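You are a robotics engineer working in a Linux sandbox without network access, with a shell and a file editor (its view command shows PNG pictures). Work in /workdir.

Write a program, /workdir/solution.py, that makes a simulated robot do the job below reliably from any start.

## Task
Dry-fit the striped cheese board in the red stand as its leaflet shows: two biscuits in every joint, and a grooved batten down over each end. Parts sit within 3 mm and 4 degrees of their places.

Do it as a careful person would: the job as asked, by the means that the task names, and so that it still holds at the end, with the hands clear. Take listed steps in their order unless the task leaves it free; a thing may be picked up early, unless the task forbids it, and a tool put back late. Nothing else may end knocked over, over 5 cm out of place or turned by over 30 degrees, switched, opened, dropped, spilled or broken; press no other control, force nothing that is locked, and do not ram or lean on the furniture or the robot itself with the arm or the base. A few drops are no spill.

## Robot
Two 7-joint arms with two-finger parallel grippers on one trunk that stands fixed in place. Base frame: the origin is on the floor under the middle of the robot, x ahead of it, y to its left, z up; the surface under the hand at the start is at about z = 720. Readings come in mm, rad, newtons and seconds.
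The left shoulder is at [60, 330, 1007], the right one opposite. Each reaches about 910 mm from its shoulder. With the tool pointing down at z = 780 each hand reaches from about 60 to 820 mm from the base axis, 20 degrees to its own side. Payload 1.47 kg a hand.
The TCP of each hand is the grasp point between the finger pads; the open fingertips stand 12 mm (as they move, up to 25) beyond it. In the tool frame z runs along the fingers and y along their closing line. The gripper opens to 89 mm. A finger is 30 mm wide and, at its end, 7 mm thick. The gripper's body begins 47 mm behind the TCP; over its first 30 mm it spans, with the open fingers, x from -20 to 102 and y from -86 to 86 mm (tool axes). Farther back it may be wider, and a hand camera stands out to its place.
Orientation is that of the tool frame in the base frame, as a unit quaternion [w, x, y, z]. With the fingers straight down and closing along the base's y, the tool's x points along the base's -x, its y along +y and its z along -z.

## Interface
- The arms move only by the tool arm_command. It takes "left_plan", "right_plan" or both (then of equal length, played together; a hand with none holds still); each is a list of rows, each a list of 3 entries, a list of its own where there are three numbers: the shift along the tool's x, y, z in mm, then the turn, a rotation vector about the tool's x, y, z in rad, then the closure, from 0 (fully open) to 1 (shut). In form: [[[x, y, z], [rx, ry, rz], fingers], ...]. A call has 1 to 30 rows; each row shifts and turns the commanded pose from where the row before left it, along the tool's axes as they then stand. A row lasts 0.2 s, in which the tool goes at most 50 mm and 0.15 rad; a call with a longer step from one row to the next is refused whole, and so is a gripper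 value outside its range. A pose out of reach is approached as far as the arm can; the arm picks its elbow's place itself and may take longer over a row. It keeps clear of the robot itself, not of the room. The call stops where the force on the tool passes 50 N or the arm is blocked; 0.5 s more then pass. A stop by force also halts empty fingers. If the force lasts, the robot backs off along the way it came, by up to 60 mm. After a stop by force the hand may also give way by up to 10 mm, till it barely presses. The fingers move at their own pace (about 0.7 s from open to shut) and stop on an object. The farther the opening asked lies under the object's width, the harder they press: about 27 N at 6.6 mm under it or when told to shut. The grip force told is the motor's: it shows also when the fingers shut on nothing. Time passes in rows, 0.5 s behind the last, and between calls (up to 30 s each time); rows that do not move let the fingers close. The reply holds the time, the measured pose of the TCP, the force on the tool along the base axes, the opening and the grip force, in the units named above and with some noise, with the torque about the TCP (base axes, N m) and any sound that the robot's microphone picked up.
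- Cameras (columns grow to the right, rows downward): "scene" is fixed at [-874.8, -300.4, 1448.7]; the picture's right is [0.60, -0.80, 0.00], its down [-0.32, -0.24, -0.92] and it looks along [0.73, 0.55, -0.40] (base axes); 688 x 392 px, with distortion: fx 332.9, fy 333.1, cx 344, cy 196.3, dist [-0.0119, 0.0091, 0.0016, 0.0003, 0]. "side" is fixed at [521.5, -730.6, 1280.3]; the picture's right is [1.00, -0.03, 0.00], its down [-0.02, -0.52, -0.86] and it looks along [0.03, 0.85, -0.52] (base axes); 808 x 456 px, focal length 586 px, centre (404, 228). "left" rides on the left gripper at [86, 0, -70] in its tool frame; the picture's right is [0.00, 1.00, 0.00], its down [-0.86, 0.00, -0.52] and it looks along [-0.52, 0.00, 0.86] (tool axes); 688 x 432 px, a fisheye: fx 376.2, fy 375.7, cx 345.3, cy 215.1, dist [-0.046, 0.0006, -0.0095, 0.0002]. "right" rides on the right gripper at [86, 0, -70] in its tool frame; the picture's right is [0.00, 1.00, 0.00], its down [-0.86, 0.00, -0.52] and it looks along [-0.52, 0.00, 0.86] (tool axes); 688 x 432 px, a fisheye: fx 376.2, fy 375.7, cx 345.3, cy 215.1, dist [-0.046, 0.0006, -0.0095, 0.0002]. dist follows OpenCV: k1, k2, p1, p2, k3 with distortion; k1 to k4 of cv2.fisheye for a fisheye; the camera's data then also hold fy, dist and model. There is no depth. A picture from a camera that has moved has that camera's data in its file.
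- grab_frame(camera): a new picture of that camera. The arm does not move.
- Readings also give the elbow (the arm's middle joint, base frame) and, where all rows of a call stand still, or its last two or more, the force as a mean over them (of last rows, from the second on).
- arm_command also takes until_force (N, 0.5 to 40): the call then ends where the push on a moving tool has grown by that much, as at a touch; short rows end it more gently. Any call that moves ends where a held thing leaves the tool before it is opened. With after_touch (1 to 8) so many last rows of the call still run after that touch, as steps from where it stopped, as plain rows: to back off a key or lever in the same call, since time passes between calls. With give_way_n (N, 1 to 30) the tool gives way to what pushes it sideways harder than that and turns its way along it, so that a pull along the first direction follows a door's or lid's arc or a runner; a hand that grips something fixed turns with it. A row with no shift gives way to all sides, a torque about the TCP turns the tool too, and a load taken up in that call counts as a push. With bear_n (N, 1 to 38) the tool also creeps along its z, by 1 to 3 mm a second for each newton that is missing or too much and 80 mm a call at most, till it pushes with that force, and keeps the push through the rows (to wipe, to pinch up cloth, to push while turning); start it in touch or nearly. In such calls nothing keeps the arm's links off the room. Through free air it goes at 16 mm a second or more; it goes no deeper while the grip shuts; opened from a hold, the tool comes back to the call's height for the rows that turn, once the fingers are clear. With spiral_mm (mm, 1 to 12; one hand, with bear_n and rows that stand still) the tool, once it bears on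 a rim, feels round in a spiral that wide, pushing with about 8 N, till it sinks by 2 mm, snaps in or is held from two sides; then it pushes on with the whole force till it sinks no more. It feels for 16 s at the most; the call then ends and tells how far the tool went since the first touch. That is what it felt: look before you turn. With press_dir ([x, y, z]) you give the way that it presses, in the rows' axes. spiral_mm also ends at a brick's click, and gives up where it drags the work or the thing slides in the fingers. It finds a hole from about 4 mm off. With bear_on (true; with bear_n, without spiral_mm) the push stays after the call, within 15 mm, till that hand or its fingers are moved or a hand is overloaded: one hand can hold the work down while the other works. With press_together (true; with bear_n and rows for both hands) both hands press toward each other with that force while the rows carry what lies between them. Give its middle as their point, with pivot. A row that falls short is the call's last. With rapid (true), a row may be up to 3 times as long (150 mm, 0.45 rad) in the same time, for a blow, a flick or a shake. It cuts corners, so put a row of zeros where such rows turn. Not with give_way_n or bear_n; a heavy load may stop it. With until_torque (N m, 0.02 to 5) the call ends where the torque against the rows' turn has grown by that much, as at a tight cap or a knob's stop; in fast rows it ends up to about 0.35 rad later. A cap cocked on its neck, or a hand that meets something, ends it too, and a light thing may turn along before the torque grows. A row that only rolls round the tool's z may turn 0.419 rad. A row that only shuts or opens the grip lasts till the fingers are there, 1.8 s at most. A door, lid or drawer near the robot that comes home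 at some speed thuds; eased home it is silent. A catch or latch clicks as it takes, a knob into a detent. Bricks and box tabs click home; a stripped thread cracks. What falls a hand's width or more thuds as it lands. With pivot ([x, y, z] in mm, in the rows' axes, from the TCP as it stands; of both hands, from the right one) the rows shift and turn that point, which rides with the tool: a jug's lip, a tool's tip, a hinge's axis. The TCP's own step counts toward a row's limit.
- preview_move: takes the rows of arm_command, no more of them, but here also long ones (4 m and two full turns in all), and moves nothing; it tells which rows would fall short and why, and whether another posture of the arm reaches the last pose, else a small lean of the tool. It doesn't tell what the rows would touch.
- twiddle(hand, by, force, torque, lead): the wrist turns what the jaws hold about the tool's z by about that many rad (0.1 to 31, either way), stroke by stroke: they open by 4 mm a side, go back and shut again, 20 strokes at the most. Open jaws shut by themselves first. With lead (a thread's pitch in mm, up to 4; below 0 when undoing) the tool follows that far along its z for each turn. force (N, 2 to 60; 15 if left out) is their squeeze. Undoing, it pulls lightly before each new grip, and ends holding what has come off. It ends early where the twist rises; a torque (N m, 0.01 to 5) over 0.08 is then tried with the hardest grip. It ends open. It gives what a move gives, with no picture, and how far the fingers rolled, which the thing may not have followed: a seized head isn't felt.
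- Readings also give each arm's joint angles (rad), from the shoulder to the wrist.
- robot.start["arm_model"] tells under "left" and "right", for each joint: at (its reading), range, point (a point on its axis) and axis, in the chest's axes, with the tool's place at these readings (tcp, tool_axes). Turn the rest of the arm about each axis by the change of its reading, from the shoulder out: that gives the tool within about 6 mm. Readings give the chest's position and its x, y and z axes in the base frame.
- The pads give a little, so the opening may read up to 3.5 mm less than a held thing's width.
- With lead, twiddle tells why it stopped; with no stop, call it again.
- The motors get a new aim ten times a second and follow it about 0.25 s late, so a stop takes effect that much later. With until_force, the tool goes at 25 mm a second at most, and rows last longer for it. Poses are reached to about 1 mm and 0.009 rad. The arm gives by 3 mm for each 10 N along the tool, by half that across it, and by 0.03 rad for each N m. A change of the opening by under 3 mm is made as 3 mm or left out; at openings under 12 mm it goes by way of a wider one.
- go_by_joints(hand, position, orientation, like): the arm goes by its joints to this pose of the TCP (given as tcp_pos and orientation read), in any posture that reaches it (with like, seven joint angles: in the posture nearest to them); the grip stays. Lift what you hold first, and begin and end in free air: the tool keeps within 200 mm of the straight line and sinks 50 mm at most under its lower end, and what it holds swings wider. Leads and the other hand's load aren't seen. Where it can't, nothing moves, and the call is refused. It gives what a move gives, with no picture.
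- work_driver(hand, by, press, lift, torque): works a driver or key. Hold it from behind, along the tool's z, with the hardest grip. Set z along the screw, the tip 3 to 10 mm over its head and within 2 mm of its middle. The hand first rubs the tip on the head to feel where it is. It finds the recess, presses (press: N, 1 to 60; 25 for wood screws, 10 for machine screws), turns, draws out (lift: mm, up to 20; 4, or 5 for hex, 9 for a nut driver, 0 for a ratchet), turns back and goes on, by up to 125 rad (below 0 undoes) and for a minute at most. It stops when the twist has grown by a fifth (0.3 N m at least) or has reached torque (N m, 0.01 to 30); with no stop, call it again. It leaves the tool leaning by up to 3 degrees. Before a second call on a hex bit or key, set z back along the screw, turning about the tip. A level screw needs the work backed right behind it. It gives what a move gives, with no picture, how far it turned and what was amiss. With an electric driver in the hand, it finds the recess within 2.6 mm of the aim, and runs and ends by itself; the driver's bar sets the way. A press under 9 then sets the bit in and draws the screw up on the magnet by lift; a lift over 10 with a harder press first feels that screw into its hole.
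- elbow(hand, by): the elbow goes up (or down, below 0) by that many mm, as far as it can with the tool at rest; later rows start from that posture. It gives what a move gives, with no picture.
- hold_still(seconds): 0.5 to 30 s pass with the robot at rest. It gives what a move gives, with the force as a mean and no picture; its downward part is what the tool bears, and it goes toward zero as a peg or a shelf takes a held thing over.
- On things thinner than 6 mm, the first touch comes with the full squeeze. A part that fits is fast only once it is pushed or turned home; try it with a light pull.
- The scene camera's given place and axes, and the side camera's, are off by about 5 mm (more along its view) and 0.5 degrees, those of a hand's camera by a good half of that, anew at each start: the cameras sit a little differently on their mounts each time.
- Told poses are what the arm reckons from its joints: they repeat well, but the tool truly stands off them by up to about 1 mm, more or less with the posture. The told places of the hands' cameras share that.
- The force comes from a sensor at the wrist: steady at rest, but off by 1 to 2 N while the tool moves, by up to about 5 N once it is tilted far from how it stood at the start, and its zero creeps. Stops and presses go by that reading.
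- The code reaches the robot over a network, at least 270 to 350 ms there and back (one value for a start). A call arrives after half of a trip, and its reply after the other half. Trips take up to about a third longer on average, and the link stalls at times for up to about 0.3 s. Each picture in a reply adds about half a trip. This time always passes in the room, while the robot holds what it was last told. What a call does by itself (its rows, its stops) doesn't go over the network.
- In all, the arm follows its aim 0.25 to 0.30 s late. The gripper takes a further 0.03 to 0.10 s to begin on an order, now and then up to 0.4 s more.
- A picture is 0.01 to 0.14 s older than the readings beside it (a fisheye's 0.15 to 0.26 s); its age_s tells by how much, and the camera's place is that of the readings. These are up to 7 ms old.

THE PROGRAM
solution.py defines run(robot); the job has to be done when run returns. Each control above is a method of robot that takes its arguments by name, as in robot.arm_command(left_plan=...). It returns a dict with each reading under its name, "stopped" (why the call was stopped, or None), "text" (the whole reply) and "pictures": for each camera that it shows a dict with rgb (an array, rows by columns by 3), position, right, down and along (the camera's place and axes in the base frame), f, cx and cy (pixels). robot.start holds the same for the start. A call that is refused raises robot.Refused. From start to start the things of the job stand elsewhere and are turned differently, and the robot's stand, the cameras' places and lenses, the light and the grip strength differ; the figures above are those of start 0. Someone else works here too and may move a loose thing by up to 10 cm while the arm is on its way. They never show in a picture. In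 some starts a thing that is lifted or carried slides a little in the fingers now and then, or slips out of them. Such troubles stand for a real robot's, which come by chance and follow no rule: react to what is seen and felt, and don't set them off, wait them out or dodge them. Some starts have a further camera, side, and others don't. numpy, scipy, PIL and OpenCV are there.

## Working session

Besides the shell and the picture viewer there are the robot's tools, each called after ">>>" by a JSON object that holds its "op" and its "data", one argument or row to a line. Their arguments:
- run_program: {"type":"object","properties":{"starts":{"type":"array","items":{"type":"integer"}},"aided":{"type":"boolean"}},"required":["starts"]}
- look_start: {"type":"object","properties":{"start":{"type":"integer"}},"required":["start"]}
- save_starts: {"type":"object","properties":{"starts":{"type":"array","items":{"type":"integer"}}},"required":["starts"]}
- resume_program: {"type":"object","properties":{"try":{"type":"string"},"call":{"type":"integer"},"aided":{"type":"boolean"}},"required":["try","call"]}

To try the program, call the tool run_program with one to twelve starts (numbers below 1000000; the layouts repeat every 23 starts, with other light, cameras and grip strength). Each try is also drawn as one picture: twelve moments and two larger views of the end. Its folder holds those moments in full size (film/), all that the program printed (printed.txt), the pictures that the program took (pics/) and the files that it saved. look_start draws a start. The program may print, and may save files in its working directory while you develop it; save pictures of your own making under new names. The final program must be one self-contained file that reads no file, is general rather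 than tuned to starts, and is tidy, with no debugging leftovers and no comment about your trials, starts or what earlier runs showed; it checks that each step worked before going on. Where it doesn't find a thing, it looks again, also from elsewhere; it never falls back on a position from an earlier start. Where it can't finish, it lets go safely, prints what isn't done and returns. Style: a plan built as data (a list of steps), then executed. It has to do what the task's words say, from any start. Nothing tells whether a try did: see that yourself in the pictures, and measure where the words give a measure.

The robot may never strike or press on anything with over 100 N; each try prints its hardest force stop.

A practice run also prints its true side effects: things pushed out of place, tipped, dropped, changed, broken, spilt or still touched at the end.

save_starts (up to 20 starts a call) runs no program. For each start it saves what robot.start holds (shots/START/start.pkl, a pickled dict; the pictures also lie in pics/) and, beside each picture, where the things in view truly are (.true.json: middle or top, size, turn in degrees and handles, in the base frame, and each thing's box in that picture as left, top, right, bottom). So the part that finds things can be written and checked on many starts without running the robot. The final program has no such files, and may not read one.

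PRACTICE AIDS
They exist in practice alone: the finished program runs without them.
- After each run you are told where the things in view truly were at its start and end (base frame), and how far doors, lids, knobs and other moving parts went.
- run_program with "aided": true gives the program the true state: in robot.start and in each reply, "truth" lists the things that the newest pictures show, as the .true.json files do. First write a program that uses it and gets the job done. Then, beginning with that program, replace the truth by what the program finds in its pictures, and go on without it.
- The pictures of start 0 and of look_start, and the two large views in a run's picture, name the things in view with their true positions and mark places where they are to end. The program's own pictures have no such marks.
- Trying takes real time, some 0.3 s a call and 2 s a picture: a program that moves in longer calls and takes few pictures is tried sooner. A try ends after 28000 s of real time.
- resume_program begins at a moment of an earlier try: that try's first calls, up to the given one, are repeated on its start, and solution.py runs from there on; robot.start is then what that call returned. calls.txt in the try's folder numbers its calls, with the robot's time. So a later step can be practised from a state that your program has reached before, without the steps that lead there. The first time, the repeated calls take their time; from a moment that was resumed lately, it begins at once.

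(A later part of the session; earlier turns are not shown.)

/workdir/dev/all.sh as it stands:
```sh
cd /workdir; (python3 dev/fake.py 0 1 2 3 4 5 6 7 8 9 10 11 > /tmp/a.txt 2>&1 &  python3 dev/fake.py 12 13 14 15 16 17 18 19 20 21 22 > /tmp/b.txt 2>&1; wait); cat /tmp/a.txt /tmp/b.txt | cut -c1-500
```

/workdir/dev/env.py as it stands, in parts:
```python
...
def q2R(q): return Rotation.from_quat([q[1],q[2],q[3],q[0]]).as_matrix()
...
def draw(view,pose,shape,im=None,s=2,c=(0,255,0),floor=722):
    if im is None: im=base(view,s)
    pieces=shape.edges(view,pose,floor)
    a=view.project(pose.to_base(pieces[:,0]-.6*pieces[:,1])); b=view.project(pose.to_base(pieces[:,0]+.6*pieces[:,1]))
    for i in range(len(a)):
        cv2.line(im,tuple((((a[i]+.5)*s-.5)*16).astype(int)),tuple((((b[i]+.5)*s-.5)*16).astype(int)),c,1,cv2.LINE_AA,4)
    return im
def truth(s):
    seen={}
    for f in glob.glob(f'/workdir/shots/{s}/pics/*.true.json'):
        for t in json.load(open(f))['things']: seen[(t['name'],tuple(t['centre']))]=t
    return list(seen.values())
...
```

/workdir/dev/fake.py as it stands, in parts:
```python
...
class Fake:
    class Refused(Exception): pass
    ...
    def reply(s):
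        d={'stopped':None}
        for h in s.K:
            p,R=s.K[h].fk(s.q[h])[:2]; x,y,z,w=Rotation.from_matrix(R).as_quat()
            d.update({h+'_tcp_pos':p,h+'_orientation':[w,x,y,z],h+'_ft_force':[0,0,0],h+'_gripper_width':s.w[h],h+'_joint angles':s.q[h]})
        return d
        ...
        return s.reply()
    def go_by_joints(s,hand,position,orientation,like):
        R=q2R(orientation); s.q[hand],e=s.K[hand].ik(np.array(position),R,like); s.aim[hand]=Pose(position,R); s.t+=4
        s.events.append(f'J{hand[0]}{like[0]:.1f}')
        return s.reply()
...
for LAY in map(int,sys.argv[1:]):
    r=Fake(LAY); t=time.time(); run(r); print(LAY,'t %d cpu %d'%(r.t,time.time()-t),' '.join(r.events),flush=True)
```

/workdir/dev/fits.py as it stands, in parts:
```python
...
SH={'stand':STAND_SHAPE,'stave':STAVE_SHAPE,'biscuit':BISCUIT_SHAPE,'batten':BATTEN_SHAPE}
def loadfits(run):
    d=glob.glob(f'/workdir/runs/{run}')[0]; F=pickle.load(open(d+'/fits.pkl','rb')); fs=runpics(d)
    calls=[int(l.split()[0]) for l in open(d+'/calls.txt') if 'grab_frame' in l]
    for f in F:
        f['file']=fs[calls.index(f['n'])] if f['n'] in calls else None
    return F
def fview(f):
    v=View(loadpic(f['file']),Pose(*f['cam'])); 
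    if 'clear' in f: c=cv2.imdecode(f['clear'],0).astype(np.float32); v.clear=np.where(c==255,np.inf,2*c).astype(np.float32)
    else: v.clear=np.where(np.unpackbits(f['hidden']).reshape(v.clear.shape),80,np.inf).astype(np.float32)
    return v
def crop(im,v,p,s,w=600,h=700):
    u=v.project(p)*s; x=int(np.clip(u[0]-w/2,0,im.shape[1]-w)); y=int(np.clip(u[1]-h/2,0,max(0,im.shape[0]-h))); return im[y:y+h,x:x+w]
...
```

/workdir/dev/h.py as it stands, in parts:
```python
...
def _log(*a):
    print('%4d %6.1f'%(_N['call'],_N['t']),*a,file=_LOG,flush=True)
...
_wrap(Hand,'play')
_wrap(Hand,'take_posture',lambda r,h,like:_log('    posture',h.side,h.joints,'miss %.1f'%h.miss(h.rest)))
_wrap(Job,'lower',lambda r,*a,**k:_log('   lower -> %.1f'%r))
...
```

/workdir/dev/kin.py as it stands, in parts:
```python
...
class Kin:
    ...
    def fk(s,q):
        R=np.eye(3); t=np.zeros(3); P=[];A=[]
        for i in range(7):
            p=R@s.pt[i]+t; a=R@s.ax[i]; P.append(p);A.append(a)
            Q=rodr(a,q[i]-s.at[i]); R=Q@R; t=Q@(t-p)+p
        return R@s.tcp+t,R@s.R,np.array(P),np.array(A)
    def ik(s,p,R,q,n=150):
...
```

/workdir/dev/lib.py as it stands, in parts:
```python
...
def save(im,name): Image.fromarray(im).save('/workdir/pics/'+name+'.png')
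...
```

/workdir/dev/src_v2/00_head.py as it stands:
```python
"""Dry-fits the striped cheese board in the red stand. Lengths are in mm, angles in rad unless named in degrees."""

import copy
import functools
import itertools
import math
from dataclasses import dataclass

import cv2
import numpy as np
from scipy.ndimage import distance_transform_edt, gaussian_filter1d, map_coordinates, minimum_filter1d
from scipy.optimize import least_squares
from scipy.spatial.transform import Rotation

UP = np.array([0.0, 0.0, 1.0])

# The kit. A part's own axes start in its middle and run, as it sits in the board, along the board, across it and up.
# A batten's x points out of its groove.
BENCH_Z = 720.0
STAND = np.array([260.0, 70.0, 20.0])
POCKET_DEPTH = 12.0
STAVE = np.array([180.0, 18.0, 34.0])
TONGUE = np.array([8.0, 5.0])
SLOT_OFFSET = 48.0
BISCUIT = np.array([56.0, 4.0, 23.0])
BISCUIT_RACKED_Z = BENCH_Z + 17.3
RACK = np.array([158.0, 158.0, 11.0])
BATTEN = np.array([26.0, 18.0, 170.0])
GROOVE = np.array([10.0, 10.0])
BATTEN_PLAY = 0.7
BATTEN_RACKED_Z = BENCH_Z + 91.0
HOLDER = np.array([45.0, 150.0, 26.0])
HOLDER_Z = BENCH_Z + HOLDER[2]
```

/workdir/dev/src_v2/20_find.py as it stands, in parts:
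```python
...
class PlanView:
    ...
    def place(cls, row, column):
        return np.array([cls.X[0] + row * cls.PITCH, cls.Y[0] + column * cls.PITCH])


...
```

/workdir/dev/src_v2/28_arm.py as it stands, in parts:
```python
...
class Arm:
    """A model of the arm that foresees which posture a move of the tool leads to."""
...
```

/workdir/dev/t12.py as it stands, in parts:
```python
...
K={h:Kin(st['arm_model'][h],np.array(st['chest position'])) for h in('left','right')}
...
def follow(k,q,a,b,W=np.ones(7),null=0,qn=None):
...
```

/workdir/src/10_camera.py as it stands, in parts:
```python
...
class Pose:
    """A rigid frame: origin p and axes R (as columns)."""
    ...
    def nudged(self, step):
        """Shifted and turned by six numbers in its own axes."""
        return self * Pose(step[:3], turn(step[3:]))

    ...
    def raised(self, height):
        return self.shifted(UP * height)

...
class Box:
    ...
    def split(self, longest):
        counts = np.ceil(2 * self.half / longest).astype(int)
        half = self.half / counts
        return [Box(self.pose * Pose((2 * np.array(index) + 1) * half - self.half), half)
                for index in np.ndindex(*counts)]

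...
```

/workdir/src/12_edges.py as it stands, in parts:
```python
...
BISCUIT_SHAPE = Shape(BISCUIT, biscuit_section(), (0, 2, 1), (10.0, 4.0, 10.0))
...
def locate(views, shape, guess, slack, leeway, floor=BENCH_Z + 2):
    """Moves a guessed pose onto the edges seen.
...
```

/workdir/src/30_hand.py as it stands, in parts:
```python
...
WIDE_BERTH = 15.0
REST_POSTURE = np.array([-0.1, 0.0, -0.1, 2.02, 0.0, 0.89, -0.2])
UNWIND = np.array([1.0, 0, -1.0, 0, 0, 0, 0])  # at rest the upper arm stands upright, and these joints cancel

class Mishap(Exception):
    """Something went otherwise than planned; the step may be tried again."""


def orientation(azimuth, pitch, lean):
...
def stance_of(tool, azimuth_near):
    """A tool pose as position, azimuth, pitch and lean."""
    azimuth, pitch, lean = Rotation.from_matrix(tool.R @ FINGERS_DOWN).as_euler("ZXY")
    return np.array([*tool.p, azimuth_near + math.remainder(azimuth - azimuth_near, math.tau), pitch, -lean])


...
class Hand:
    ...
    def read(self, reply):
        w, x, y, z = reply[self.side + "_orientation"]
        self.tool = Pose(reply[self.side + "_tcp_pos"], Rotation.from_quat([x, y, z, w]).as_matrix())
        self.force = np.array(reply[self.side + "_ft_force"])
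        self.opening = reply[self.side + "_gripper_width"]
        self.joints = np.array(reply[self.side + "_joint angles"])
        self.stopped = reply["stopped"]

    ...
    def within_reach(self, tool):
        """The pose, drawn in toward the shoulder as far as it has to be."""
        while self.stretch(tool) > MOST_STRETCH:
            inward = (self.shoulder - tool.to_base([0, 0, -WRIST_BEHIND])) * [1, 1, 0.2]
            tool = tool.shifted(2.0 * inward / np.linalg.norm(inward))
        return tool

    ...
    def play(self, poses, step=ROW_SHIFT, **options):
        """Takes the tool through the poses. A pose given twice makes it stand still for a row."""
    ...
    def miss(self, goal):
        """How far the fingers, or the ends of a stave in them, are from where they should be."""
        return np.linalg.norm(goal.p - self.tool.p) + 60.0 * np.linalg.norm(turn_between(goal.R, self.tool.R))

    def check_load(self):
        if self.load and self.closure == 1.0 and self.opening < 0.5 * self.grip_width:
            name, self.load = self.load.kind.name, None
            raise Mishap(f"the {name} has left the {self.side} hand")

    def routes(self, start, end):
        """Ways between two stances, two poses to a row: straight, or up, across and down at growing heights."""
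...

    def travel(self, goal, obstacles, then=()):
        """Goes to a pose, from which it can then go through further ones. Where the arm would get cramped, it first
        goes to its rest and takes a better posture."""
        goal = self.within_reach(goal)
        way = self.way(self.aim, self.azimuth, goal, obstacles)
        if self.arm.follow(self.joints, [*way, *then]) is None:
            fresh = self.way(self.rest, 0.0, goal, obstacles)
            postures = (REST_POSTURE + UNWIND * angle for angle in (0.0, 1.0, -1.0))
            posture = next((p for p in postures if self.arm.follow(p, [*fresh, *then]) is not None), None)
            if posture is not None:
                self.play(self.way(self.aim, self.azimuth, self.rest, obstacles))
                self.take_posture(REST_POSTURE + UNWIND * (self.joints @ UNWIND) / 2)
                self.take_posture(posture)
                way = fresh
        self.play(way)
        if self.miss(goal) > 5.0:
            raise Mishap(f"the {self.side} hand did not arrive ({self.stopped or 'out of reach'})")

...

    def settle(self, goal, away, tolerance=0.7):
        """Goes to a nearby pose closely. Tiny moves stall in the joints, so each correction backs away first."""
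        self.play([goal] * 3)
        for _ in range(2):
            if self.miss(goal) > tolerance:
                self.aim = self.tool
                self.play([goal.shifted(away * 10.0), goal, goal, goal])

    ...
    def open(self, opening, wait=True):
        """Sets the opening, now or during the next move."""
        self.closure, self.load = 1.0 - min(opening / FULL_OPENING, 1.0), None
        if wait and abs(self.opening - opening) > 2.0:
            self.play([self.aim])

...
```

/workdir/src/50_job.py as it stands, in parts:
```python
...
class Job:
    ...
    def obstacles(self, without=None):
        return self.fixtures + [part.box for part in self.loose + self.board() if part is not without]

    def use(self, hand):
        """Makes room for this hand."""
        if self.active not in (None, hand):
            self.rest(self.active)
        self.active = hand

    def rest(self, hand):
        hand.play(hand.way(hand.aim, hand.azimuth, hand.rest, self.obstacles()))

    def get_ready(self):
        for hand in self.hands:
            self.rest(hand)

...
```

View /workdir/runs/013_start8/film.png

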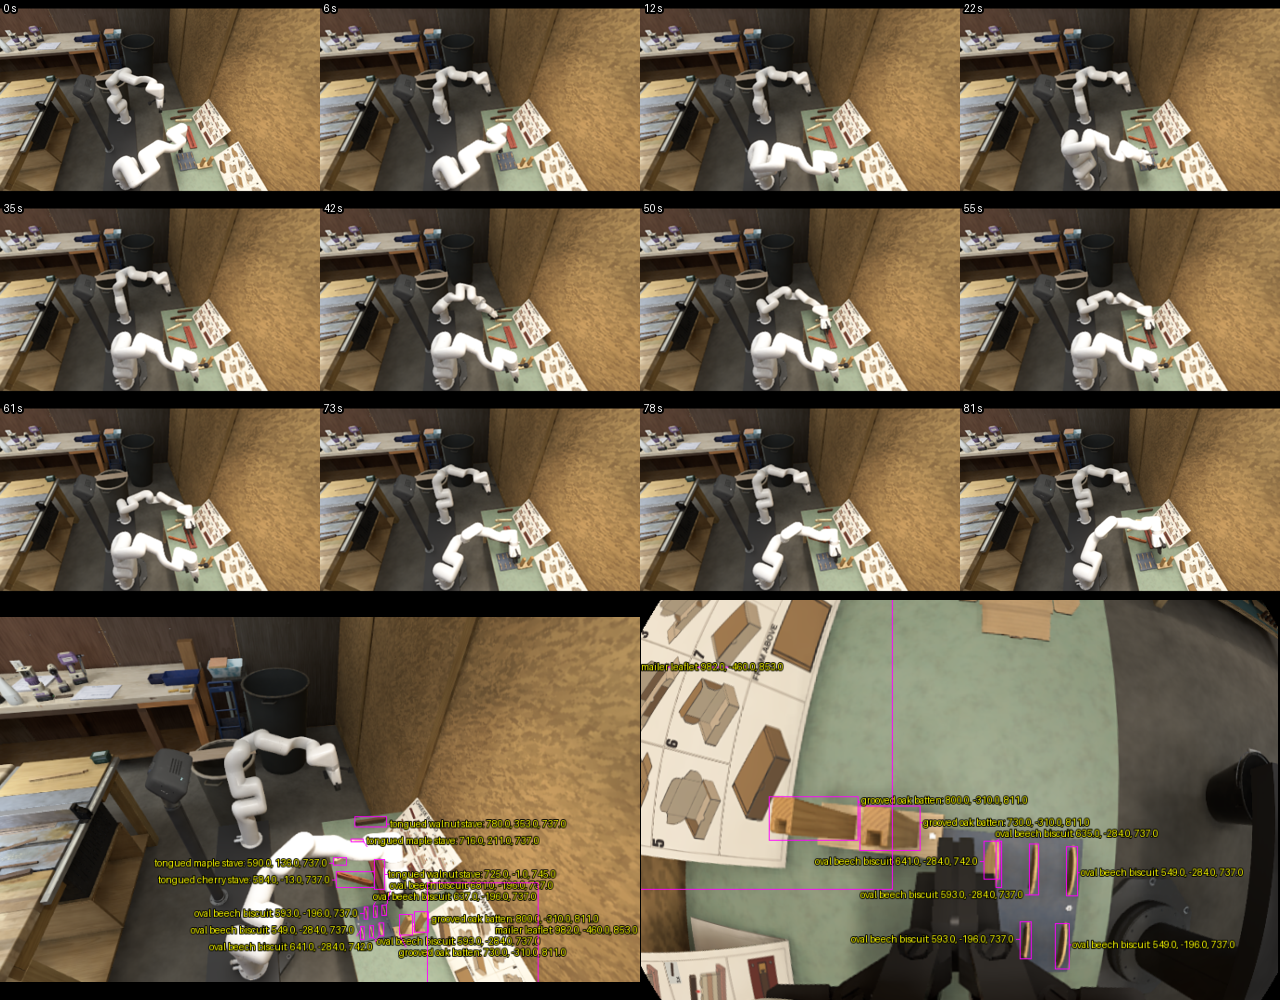

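```bash
cd /workdir
python3 - <<'E'
def sub(f,a,b,n=1):
    s=open(f).read(); assert s.count(a)>=1,(f,a); open(f,'w').write(s.replace(a,b) if n==0 else s.replace(a,b,n))
f='src/30_hand.py'
s=open(f).read(); i=s.index('REST_POSTURE ='); j=s.index('\n\n\nclass Mishap')
s=s[:i]+'''REST_POSTURE = np.array([-0.1, 0.0, -0.1, 2.02, 0.0, 0.89, -0.2])  # the upper arm stands upright
FRESH_POSTURES = np.array([[-0.1, -0.3, -0.1, 2.15, 0.0, 0.89, -0.2], [0.7, -0.4, -0.9, 2.15, -0.3, 0.9, 0.0],
                           [-0.9, -0.4, 0.7, 2.15, 0.3, 0.9, -0.4]])  # elbow up, out and in'''+s[j:]
i=s.index('    def travel('); j=s.index('    def settle(')
s=s[:i]+'''    def ease(self, joints, poses):
        """0 if the arm gets cramped on its way through the poses, 1 if it does on its way back to rest, else 2."""
        joints = self.arm.follow(joints, poses)
        if joints is None:
            return 0
        home = next(self.routes(stance_of(poses[-1], -0.4 * self.mirror), stance_of(self.rest, 0.0)))
        joints = self.arm.follow(joints, itertools.chain(*home))
        return 1 if joints is None or joints[5] < 0 else 2

    def travel(self, goal, obstacles, then=()):
        """Goes to a pose, from which it can then go through further ones. Where the arm would get cramped, it first
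        takes a fresh posture."""
        goal = self.within_reach(goal)
        way, fresh = self.way(self.aim, self.azimuth, goal, obstacles), None
        best = self.ease(self.joints, [*way, *then])
        for posture in FRESH_POSTURES:
            if best < 2:
                ease = self.ease(posture, [*self.way(self.arm.place(posture)[0], 0.0, goal, obstacles), *then])
                best, fresh = (ease, posture) if ease > best else (best, fresh)
        if fresh is not None:
            self.take_posture(fresh, obstacles)
            way = self.way(self.aim, self.azimuth, goal, obstacles)
        self.play(way)
        if self.miss(goal) > 6.0:
            raise Mishap(f"the {self.side} hand did not arrive ({self.stopped or 'out of reach'})")

    def retire(self, obstacles):
        self.play(self.way(self.aim, self.azimuth, self.rest, obstacles))

    def take_posture(self, joints, obstacles):
        """Unwinds the arm, by way of its rest. If the robot finds no way from there, the arm stays as it is."""
        self.retire(obstacles)
        tool = self.arm.place(joints)[0]
        x, y, z, w = Rotation.from_matrix(tool.R).as_quat().tolist()
        with contextlib.suppress(self.robot.Refused):
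            self.read(self.robot.go_by_joints(hand=self.side, position=tool.p.tolist(), orientation=[w, x, y, z],
                                              like=joints.tolist()))
            self.aim = tool if self.miss(tool) < 5.0 else self.tool
        self.check_load()

'''+s[j:]
open(f,'w').write(s)
sub('src/00_head.py','import copy','import contextlib\nimport copy')
f='src/50_job.py'
sub(f,'''            self.rest(self.active)
        self.active = hand

    def rest(self, hand):
        hand.play(hand.way(hand.aim, hand.azimuth, hand.rest, self.obstacles()))
''','''            self.active.retire(self.obstacles())
        self.active = hand
''')
sub(f,'            self.rest(hand)','            hand.retire(self.obstacles())')
f='dev/fake.py'
sub(f,"""        R=q2R(orientation); s.q[hand],e=s.K[hand].ik(np.array(position),R,like); s.aim[hand]=Pose(position,R); s.t+=4
""","""        R=q2R(orientation); q,e=s.K[hand].ik(np.array(position),R,like)
        P=np.array([s.K[hand].fk(x)[0] for x in np.linspace(s.q[hand],q,20)]); line=np.linspace(P[0],P[-1],60)
        sink=min(P[0,2],P[-1,2])-P[:,2].min(); off=np.linalg.norm(P[:,None]-line,axis=2).min(1).max()
        if sink>45 or off>180: s.events.append(f'REFUSED {sink:.0f} {off:.0f} {s.q[hand].round(1)}'); raise s.Refused()
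        s.q[hand]=q; s.aim[hand]=Pose(position,R); s.t+=4
""")
sub(f,"    r=Fake(LAY);","    r=Fake((LAY+int(os.environ.get('SHIFT',0)))%23);")
sub('dev/h.py',"lambda r,h,like:_log('    posture',h.side,h.joints,'miss %.1f'%h.miss(h.rest))","lambda r,h,like,o:_log('    posture',h.side,h.joints,'like',like)")
E
python3 - <<'E'
__name__='x'
exec(open('/workdir/dev/t12.py').read())
A=Arm(st,'left')
for q in [REST_POSTURE,*FRESH_POSTURES]:
    s=stance_of(A.place(q)[0],0); print(s[:3],np.degrees(s[3:]))
E
bash dev/all.sh; SHIFT=5 bash dev/all.sh | grep -E "REF|SHORT|Not"
```

```text
[574.96 434.42 998.33] [ 0.3   2.61 13.01]
[ 531.22  425.71 1084.37] [ 0.65  2.78 22.83]
[ 527.93  466.12 1052.87] [ 3.78 -1.4  20.88]
[ 540.91  381.9  1082.16] [-2.84  7.05 22.73]
0 t 469 cpu 8 Jr-0.1 REFUSED 73 77 [-1.7  0.5  1.7  2.  -0.6  1.   0.2] Pbat[570.   0.]-119 REFUSED 70 74 [-1.7  0.5  1.7  2.  -0.6  1.   0.2]
1 t 444 cpu 8 Jr-0.1 Jl-0.1 Jr-0.1 Pbat[570.   0.]-119
2 t 480 cpu 9 REFUSED 57 61 [ 1.3  0.4 -1.6  2.   0.5  1.  -0.6] Jr0.7 Jl-0.1 REFUSED 71 75 [-1.7  0.5  1.7  2.  -0.6  1.   0.2] REFUSED 47 50 [-1.7  0.3  1.6  2.  -0.4  1.   0.1] REFUSED 47 50 [-1.7  0.3  1.6  2.  -0.4  1.   0.1] REFUSED 46 49 [-1.7  0.3  1.6  2.  -0.4  0.9  0.1] Pbat[570.  40.]60 REFUSED 46 49 [-1.7  0.3  1.6  2.  -0.4  0.9  0.1]
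3 t 479 cpu 9 Jr-0.1 Jr-0.1 Jr-0.1 Jr-0.1 Jl-0.1 REFUSED 69 73 [-1.7  0.5  1.7  2.  -0.6  1.   0.2] REFUSED 69 73 [-1.7  0.4  1.7  2.  -0.6  1.   0.2] REFUSED 69 73 [-1.7  0.5  1.7  2.  -0.6  1.   0.2] REFUSED 54 57 [-1.7  0.4  1.6  2.  -0.5  1.   0.1] Pbat[570.  20.]-119
4 t 451 cpu 7 Jr-0.1 Pbat[570.  40.]59 Jl-0.1
5 t 456 cpu 8 Jl-0.1 REFUSED 51 54 [-1.7  0.3  1.6  2.  -0.4  1.   0.1] REFUSED 50 53 [-1.7  0.3  1.6  2.  -0.4  1.   0.1] Pbat[570.   0.]-119
6 t 455 cpu 8 Jl-0.1 Pbat[570.   0.]-119
7 t 462 cpu 8 REFUSED 70 75 [-1.7  0.5  1.7  2.  -0.6  1.   0.2] Jr-0.1 Pbat[570.  40.]59 Jl-0.1
8 t 480 cpu 9 Jr-0.1 Jl-0.1 REFUSED 72 76 [-1.7  0.5  1.7  2.  -0.6  1.   0.2] REFUSED 71 76 [-1.7  0.5  1.7  2.  -0.6  1.   0.2] REFUSED 70 74 [-1.7  0.5  1.7  2.  -0.6  1.   0.2] REFUSED 70 74 [-1.7  0.5  1.7  2.  -0.6  1.   0.2] Pbat[570. -50.]-119
9 t 453 cpu 8 REFUSED 53 57 [-1.7  0.4  1.6  2.  -0.5  1.   0.1] REFUSED 52 56 [-1.7  0.3  1.6  2.  -0.5  1.   0.1] REFUSED 52 55 [-1.7  0.3  1.6  2.  -0.4  1.   0.1] Pbat[570.   0.]-119
10 t 467 cpu 9 Pche[600. -30.]60 Jr-0.1 REFUSED 79 84 [-1.7  0.5  1.7  2.  -0.6  1.   0.2] Pbat[570.  -0.]-119 REFUSED 75 80 [-1.7  0.5  1.7  2.  -0.6  1.   0.2]
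11 t 414 cpu 7 Jr-0.1 Pbat[570.  -0.]-119
12 t 471 cpu 9 REFUSED 51 54 [-1.7  0.3  1.6  2.  -0.4  1.   0.1] REFUSED 50 53 [-1.7  0.3  1.6  2.  -0.4  1.   0.1] REFUSED 49 52 [-1.7  0.3  1.6  2.  -0.4  1.   0.1] Pbat[570.   0.]-119 REFUSED 52 55 [-1.7  0.3  1.6  2.  -0.4  1.   0.1]
13 t 472 cpu 8 Jr-0.1 Jr-0.1 Jl-0.1 Jl-0.1 Pbat[570.  -0.]-119
14 t 483 cpu 9 REFUSED 75 80 [-1.7  0.5  1.7  2.  -0.6  1.   0.2] REFUSED 69 73 [-1.7  0.4  1.6  2.  -0.6  1.   0.2] REFUSED 67 71 [-1.7  0.4  1.6  2.  -0.6  1.   0.2] REFUSED 67 71 [-1.7  0.4  1.6  2.  -0.6  1.   0.2] Jr-0.1 Pbat[570.  -0.]-119 REFUSED 72 76 [-1.7  0.5  1.7  2.  -0.6  1.   0.2]
15 t 464 cpu 8 Pche[530. 210.]90 REFUSED 59 63 [ 1.3  0.4 -1.6  2.   0.5  1.  -0.6] Pbat[570.  30.]59 REFUSED 52 55 [ 1.3  0.4 -1.6  2.   0.5  1.  -0.5] REFUSED 49 52 [ 1.3  0.4 -1.6  2.   0.5  1.  -0.5]
16 t 498 cpu 9 REFUSED 92 99 [-1.6  0.6  1.7  2.  -0.7  1.1  0.3] REFUSED 88 95 [-1.6  0.6  1.7  2.  -0.7  1.1  0.3] REFUSED 87 94 [-1.6  0.6  1.7  2.  -0.7  1.1  0.3] REFUSED 84 90 [-1.6  0.5  1.7  2.  -0.7  1.1  0.3] REFUSED 55 59 [-1.7  0.4  1.6  2.  -0.5  1.   0.1] REFUSED 85 91 [-1.6  0.6  1.7  2.  -0.7  1.1  0.3] REFUSED 56 59 [-1.7  0.4  1.6  2.  -0.5  1.   0.1] REFUSED 55 58 [-1.7  0.4  1.6  2.  -0.5  1.   0.1] REFUSED 54 58 [-1.7  0.4  1.6  2.  -0.5  1.   0.1] Pbat[570.  40.]60 REFUSED 
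17 t 458 cpu 8 Jr-0.1 Jl-0.1 Pbat[570.  10.]-119
18 t 473 cpu 8 REFUSED 79 84 [-1.7  0.5  1.7  2.  -0.6  1.   0.3] REFUSED 52 55 [-1.7  0.3  1.6  2.  -0.5  1.   0.1] REFUSED 51 54 [-1.7  0.3  1.6  2.  -0.4  1.   0.1] REFUSED 51 54 [-1.7  0.3  1.6  2.  -0.4  1.   0.1] Pbat[570.   0.]-119 REFUSED 76 81 [-1.7  0.5  1.7  2.  -0.6  1.   0.2]
19 t 529 cpu 10 Jl-0.1 Jl-0.9 Jl-0.1 Jr-0.1 Jr-0.1 Jl-0.1 Jl-0.1 Pbat[610. -80.]89 REFUSED 85 93 [ 1.2  0.6 -1.7  2.   0.7  1.1 -0.7] Pbat[640.  -0.]29 Jl-0.1
20 t 463 cpu 8 Jl-0.1 Jr-0.1 Jl-0.1 Pbat[570.  10.]-119
21 t 492 cpu 9 Pche[610.  30.]60 Jl-0.1 REFUSED 78 84 [-1.7  0.5  1.7  2.  -0.6  1.   0.2] REFUSED 78 83 [-1.7  0.5  1.7  2.  -0.6  1.   0.2] REFUSED 77 82 [-1.7  0.5  1.7  2.  -0.6  1.   0.2] REFUSED 76 81 [-1.7  0.5  1.7  2.  -0.6  1.   0.2] REFUSED 75 80 [-1.7  0.5  1.7  2.  -0.6  1.   0.2] Jr-0.1 Pbat[570.  -0.]-119
22 t 453 cpu 8 REFUSED 59 63 [-1.7  0.4  1.6  2.  -0.5  1.   0.2] Jl-0.1 Jr-0.1 Pbat[570.   0.]-119
0 t 462 cpu 8 Jr-0.1 Pbat[570.  -0.]-119 REFUSED 51 54 [-1.7  0.3  1.6  2.  -0.4  1.   0.1]
2 t 463 cpu 8 Jl-0.1 REFUSED 71 76 [-1.7  0.5  1.7  2.  -0.6  1.   0.2] Jr-0.1 Pbat[570.  40.]59 REFUSED 47 50 [-1.7  0.3  1.6  2.  -0.4  1.   0.1]
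3 t 471 cpu 9 Jr-0.1 Jr-0.1 Jr-0.1 Jl-0.1 REFUSED 69 73 [-1.7  0.5  1.7  2.  -0.6  1.   0.2] REFUSED 69 73 [-1.7  0.5  1.6  2.  -0.6  1.   0.2] REFUSED 69 73 [-1.7  0.5  1.7  2.  -0.6  1.   0.2] REFUSED 54 58 [-1.7  0.4  1.6  2.  -0.5  1.   0.1] Pbat[570.  20.]-119
5 t 482 cpu 8 Jr-0.1 Jl-0.1 REFUSED 73 77 [-1.7  0.5  1.7  2.  -0.6  1.   0.2] REFUSED 72 76 [-1.7  0.5  1.7  2.  -0.6  1.   0.2] REFUSED 71 75 [-1.7  0.5  1.7  2.  -0.6  1.   0.2] Jr-0.1 Pbat[570.  -0.]-119 Jl-0.1
7 t 462 cpu 8 REFUSED 70 74 [-1.7  0.5  1.7  2.  -0.6  1.   0.2] Jr-0.1 Pbat[570.  40.]59 Jl-0.1
9 t 458 cpu 8 REFUSED 71 75 [-1.7  0.5  1.7  2.  -0.6  1.   0.2] REFUSED 70 74 [-1.7  0.5  1.7  2.  -0.6  1.   0.2] REFUSED 69 73 [-1.7  0.5  1.7  2.  -0.6  1.   0.2] Jr-0.1 Pbat[570.  -0.]-119
10 t 466 cpu 9 Pche[600. -30.]60 Jr-0.1 REFUSED 72 76 [-1.7  0.5  1.7  2.  -0.6  1.   0.2] Pbat[570.  -0.]-119 REFUSED 68 72 [-1.7  0.4  1.6  2.  -0.6  1.   0.2]
11 t 438 cpu 8 Jr-0.1 REFUSED 74 78 [-1.7  0.5  1.7  2.  -0.6  1.   0.2] REFUSED 73 77 [-1.7  0.5  1.7  2.  -0.6  1.   0.2] REFUSED 72 76 [-1.7  0.5  1.7  2.  -0.6  1.   0.2] REFUSED 72 77 [-1.7  0.5  1.7  2.  -0.6  1.   0.2] REFUSED 59 63 [-1.7  0.4  1.6  2.  -0.5  1.   0.2] Pbat[570.   0.]-119
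12 t 471 cpu 8 REFUSED 53 56 [-1.7  0.4  1.6  2.  -0.5  1.   0.1] REFUSED 52 55 [-1.7  0.3  1.6  2.  -0.4  1.   0.1] REFUSED 51 54 [-1.7  0.3  1.6  2.  -0.4  1.   0.1] Pbat[570.   0.]-119 REFUSED 53 57 [-1.7  0.4  1.6  2.  -0.5  1.   0.1]
14 t 470 cpu 8 REFUSED 78 83 [-1.7  0.5  1.7  2.  -0.6  1.   0.2] Jr-0.1 Pbat[570.  -0.]-119 REFUSED 75 80 [-1.7  0.5  1.7  2.  -0.6  1.   0.2]
16 t 466 cpu 8 Jl-0.1 REFUSED 69 74 [-1.7  0.5  1.7  2.  -0.6  1.   0.2] Jr-0.1 Pbat[570.  40.]59 Jl-0.1
18 t 466 cpu 8 REFUSED 68 71 [-1.7  0.4  1.6  2.  -0.6  1.   0.2] Jr-0.1 Pbat[570.   0.]-119 REFUSED 64 68 [-1.7  0.4  1.6  2.  -0.5  1.   0.2]
19 t 535 cpu 10 Jl-0.1 Jr-0.1 Jl-0.9 Jl-0.1 Jr-0.1 Jr-0.1 Jl-0.1 Jl-0.1 Pbat[610. -80.]89 REFUSED 86 93 [ 1.2  0.6 -1.7  2.   0.7  1.1 -0.7] Pbat[640.   0.]29 Jl-0.1
20 t 475 cpu 9 Jl-0.1 REFUSED 57 61 [ 1.3  0.4 -1.6  2.   0.5  1.  -0.6] REFUSED 56 60 [ 1.3  0.4 -1.6  2.   0.5  1.  -0.6] REFUSED 55 59 [ 1.3  0.4 -1.6  2.   0.5  1.  -0.6] Jr-0.1 Jl-0.1 Pbat[570.  10.]-119
21 t 484 cpu 10 Jr-0.1 Pche[610.  30.]60 REFUSED 64 67 [-1.7  0.4  1.6  2.  -0.5  1.   0.2] REFUSED 63 66 [-1.7  0.4  1.6  2.  -0.5  1.   0.2] REFUSED 62 65 [-1.7  0.4  1.6  2.  -0.5  1.   0.2] Jr-0.1 Pbat[570.   0.]-119
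22 t 475 cpu 9 Jr-0.1 Jr-0.1 REFUSED 76 81 [-1.7  0.5  1.7  2.  -0.6  1.   0.2] Jl-0.1 REFUSED 66 70 [-1.7  0.4  1.6  2.  -0.6  1.   0.2] REFUSED 65 69 [-1.7  0.4  1.6  2.  -0.5  1.   0.2] REFUSED 65 68 [-1.7  0.4  1.6  2.  -0.5  1.   0.2] Jr-0.1 Pbat[570.  -0.]-119
```

```bash
cd /workdir; python3 - <<'E'
def sub(f,a,b,n=1):
    s=open(f).read(); assert s.count(a)>=1,(f,a); open(f,'w').write(s.replace(a,b) if n==0 else s.replace(a,b,n))
f='src/30_hand.py'
sub(f,'''        with contextlib.suppress(self.robot.Refused):
''','''        with contextlib.suppress(self.robot.Refused):
            self.read(self.robot.elbow(hand=self.side, by=100.0))
''')
f='dev/fake.py'
sub(f,"    def go_by_joints(","""    def elbow(s,hand,by):
        a=(s.q[hand][0]-s.q[hand][2])/2; p,R=s.K[hand].fk(s.q[hand])[:2]
        if s.q[hand][5]>0: s.q[hand],_=s.K[hand].ik(p,R,REST_POSTURE+[a,0,-a,0,0,0,0])
        return s.reply()
    def go_by_joints(""")
E
for k in 0 5 11; do SHIFT=$k bash dev/all.sh | grep -E "REF|SHORT|Not" | cut -c1-250; done
```

```text
(no output)
```

```bash
cd /workdir; grep -B1 " check" runs/013_start{1,2,4,9}/log.txt | grep "fit biscuit" | awk -F'TRUE' '{print $1 $2}' | sed 's/runs.013_//; s/.log.txt-//; s/ \+/ /g; s/fit biscuit pic//; s/yaw.*//' | grep -E "q0|err\[ ?-?[2-9]" ; cat > dev/crops.py <<'E'
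__name__='x'
exec(open('/workdir/dev/fits.py').read())
ims=[]
for a in sys.argv[1:]:
    r,n=a.split(':'); F=loadfits(r); s=int(os.environ.get('S',3))
    f=[f for f in F if f['n']==int(n)][-1]; v=fview(f); im=crop(draw(v,Pose(*f['pose']),SH[f['shape']],s=s,floor=f['floor']),v,f['pose'][0],s,int(os.environ.get('W',260)),int(os.environ.get('H',560))).copy()
    cv2.putText(im,a[4:],(5,20),0,.6,(255,255,0),2); ims.append(im)
save(hst(ims),'a')
E
```

```text
start1 97 200.6  97 d[-0. 0.3 0.8] r[-0. -0. 3.] q0.94 [725 -2 795] err[0.8 0.4 1.8] 
start1 193 364.9  193 d[-0.3 3.6 -0.1] r[ -0. -0. -11.] q0.50 [726 -1 863] err[-2.9 -1. 0.9] 
start2 89 164.1  89 d[1.3 0.2 0.4] r[-1. 0. 13.] q0.94 [726 148 795] err[0.1 1.5 1.4] 
start2 106 196.2  106 d[-0.2 3.7 -0.3] r[ 0. -0. -11.] q0.00 [726 52 796] err[-4.6 0.1 -0.3] 
start4 104 196.0  104 d[ 0.1 3.8 -0.2] r[-0. -0. 26.] q0.00 [725 51 795] err[-4.2 0.9 0.8] 
start4 154 284.6  154 d[-0.8 1. 1.2] r[ 0. -0. 1.] q1.00 [726 52 829] err[-2.4 0.1 2.2] 
start4 186 339.5  186 d[-1.9 0.5 0.6] r[ -1. 0. -25.] q0.00 [726 148 863] err[ 0. -1.7 1.6] 
start4 206 373.5  206 d[ 4.6 3.7 -0.2] r[-0. 0. 30.] q0.50 [726 52 863] err[-3.3 4.9 0.8] 
start9 107 207.7  107 d[-0.5 0.5 1. ] r[-1. -0. 5.] q0.94 [726 -49 795] err[-0.7 -0.4 2. ] 
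start9 141 269.5  141 d[-1. 0.9 1.7] r[-0. -0. -3.] q0.94 [726 47 829] err[-1. -0.6 2.7] 
start9 189 347.1  189 d[-0.4 0.1 -0.2] r[-1. 0. 9.] q0.94 [727 47 864] err[-0.7 -0.6 -0.2] 
start9 205 373.0  205 d[-0.4 -0.1 -0.6] r[-1. 0. 9.] q0.94 [726 -49 864] err[ 0.2 -0.3 -0.6] 
```

```bash
cd /workdir; python3 dev/crops.py 013_start1:193 013_start2:106 013_start4:104 013_start4:154 013_start4:206 013_start9:141
```

```text
(no output)
```

View /workdir/pics/a.png

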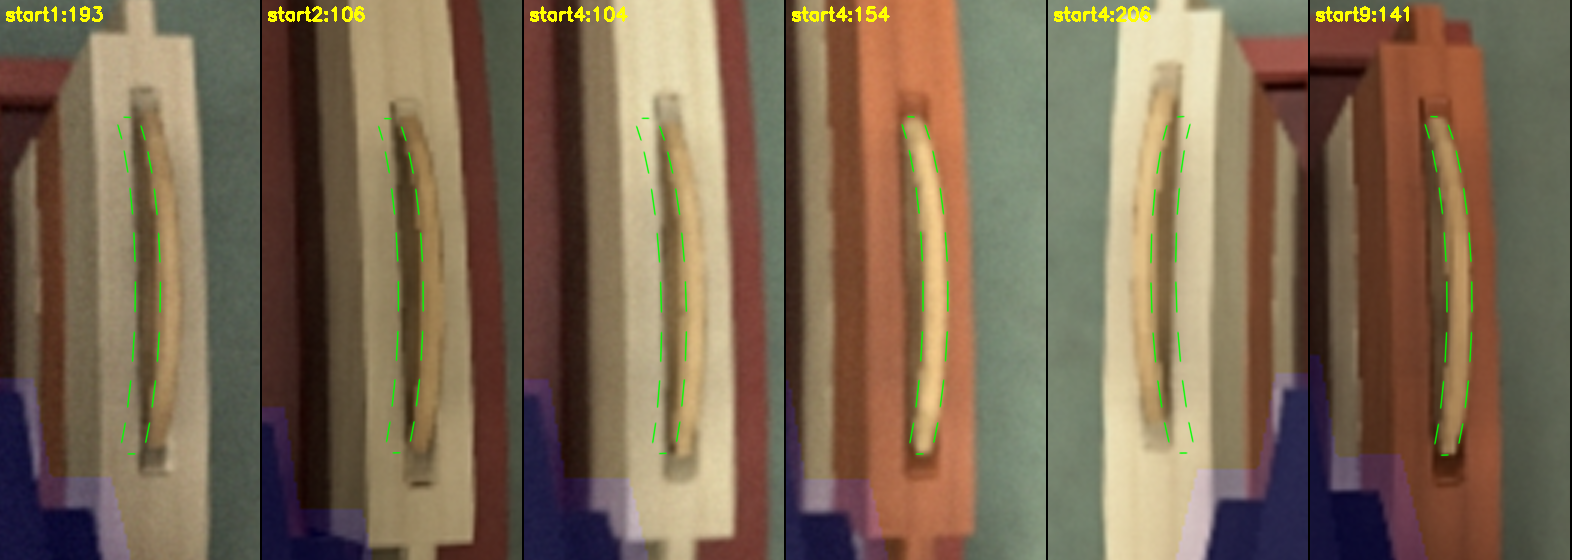

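```bash
cd /workdir; cat > dev/t14.py <<'E'
__name__='x'
exec(open('/workdir/dev/fits.py').read())
out=[]
for s in (1,2,4,6,7,9,11):
    F=loadfits(f'013_start{s}'); TR=pickle.load(open(f'/workdir/runs/013_start{s}/truth.pkl','rb'))
    for f,g in zip(F[1:],F):
        if f['shape']=='biscuit' and g['shape']=='stave' and g['n']==f['n']:
            v=fview(f); guess=Pose(*f['guess']).raised(-0.5)
            T=min([t['centre'] for t in TR[f['n']] if 'biscuit' in t['name']],key=lambda c:np.linalg.norm(c-guess.p))
            row=[]
            for dx in (0,2.5,-2.5):
                p,q=locate([v],BISCUIT_SHAPE,guess.nudged([dx,0,0,0,0,0]),[4,0.6,0,0,0,0],[3,0.4,0.7,0.02,0.01,0.004],f['floor'])
                row+=[(p.p-T)[1],q]
            e=guess.nudged([0,0,0,0,0,0]); 
            out.append([s,f['n'],*(p.p-T)[[0,2]],*row])
out=np.array(out); print(out[:,2:].mean(0),out[:,2:].std(0),np.abs(out[:,2:]).max(0),out[:,5::2].min(0),sep='\n'); print(out[(np.abs(out[:,4::2]).max(1)>1.5)|(out[:,5::2].min(1)<.6)])
E
python3 dev/t14.py
```

```text
[-0.03  0.84 -0.17  0.88  0.12  0.87 -0.15  0.9 ]
[0.72 0.62 0.92 0.2  0.63 0.21 0.92 0.2 ]
[2.2 1.6 4.1 1.  2.1 1.  4.3 1. ]
[0.5 0.5 0.5]
[[  1.    47.     1.22   0.97   0.5    0.5    0.5    0.5    0.5    0.5 ]
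 [  1.    63.     0.86   0.92  -0.25   0.5   -0.25   0.5   -0.25   0.5 ]
 [  1.   147.     0.    -0.14   0.55   0.5    0.55   0.5    0.55   0.5 ]
 [  1.   163.     0.39  -0.56   1.32   0.5    1.32   0.5    1.31   0.5 ]
 [  1.   209.     1.58  -0.21  -0.04   0.5   -0.04   0.5   -0.19   1.  ]
 [  2.    59.     0.17   1.15   0.3    0.5    0.3    0.5    0.3    0.5 ]
 [  4.    87.    -0.     0.34   0.14   1.     1.61   0.5    0.14   1.  ]
 [  4.   104.     0.13   0.34  -1.47   0.5    0.52   0.94  -4.3    1.  ]
 [  4.   186.     0.81   0.04   0.59   1.     2.1    0.5    0.58   1.  ]
 [  9.    44.    -0.28   0.98  -0.72   0.5   -0.72   0.5   -0.72   0.5 ]
 [  9.   107.    -0.05   0.62  -0.28   1.    -0.28   1.    -2.12   0.5 ]
 [  9.   189.    -0.35   0.24  -2.21   0.94  -0.53   0.94  -0.52   0.94]
 [  9.   205.     0.42  -0.64  -4.1    1.    -0.25   1.    -0.25   1.  ]]
```

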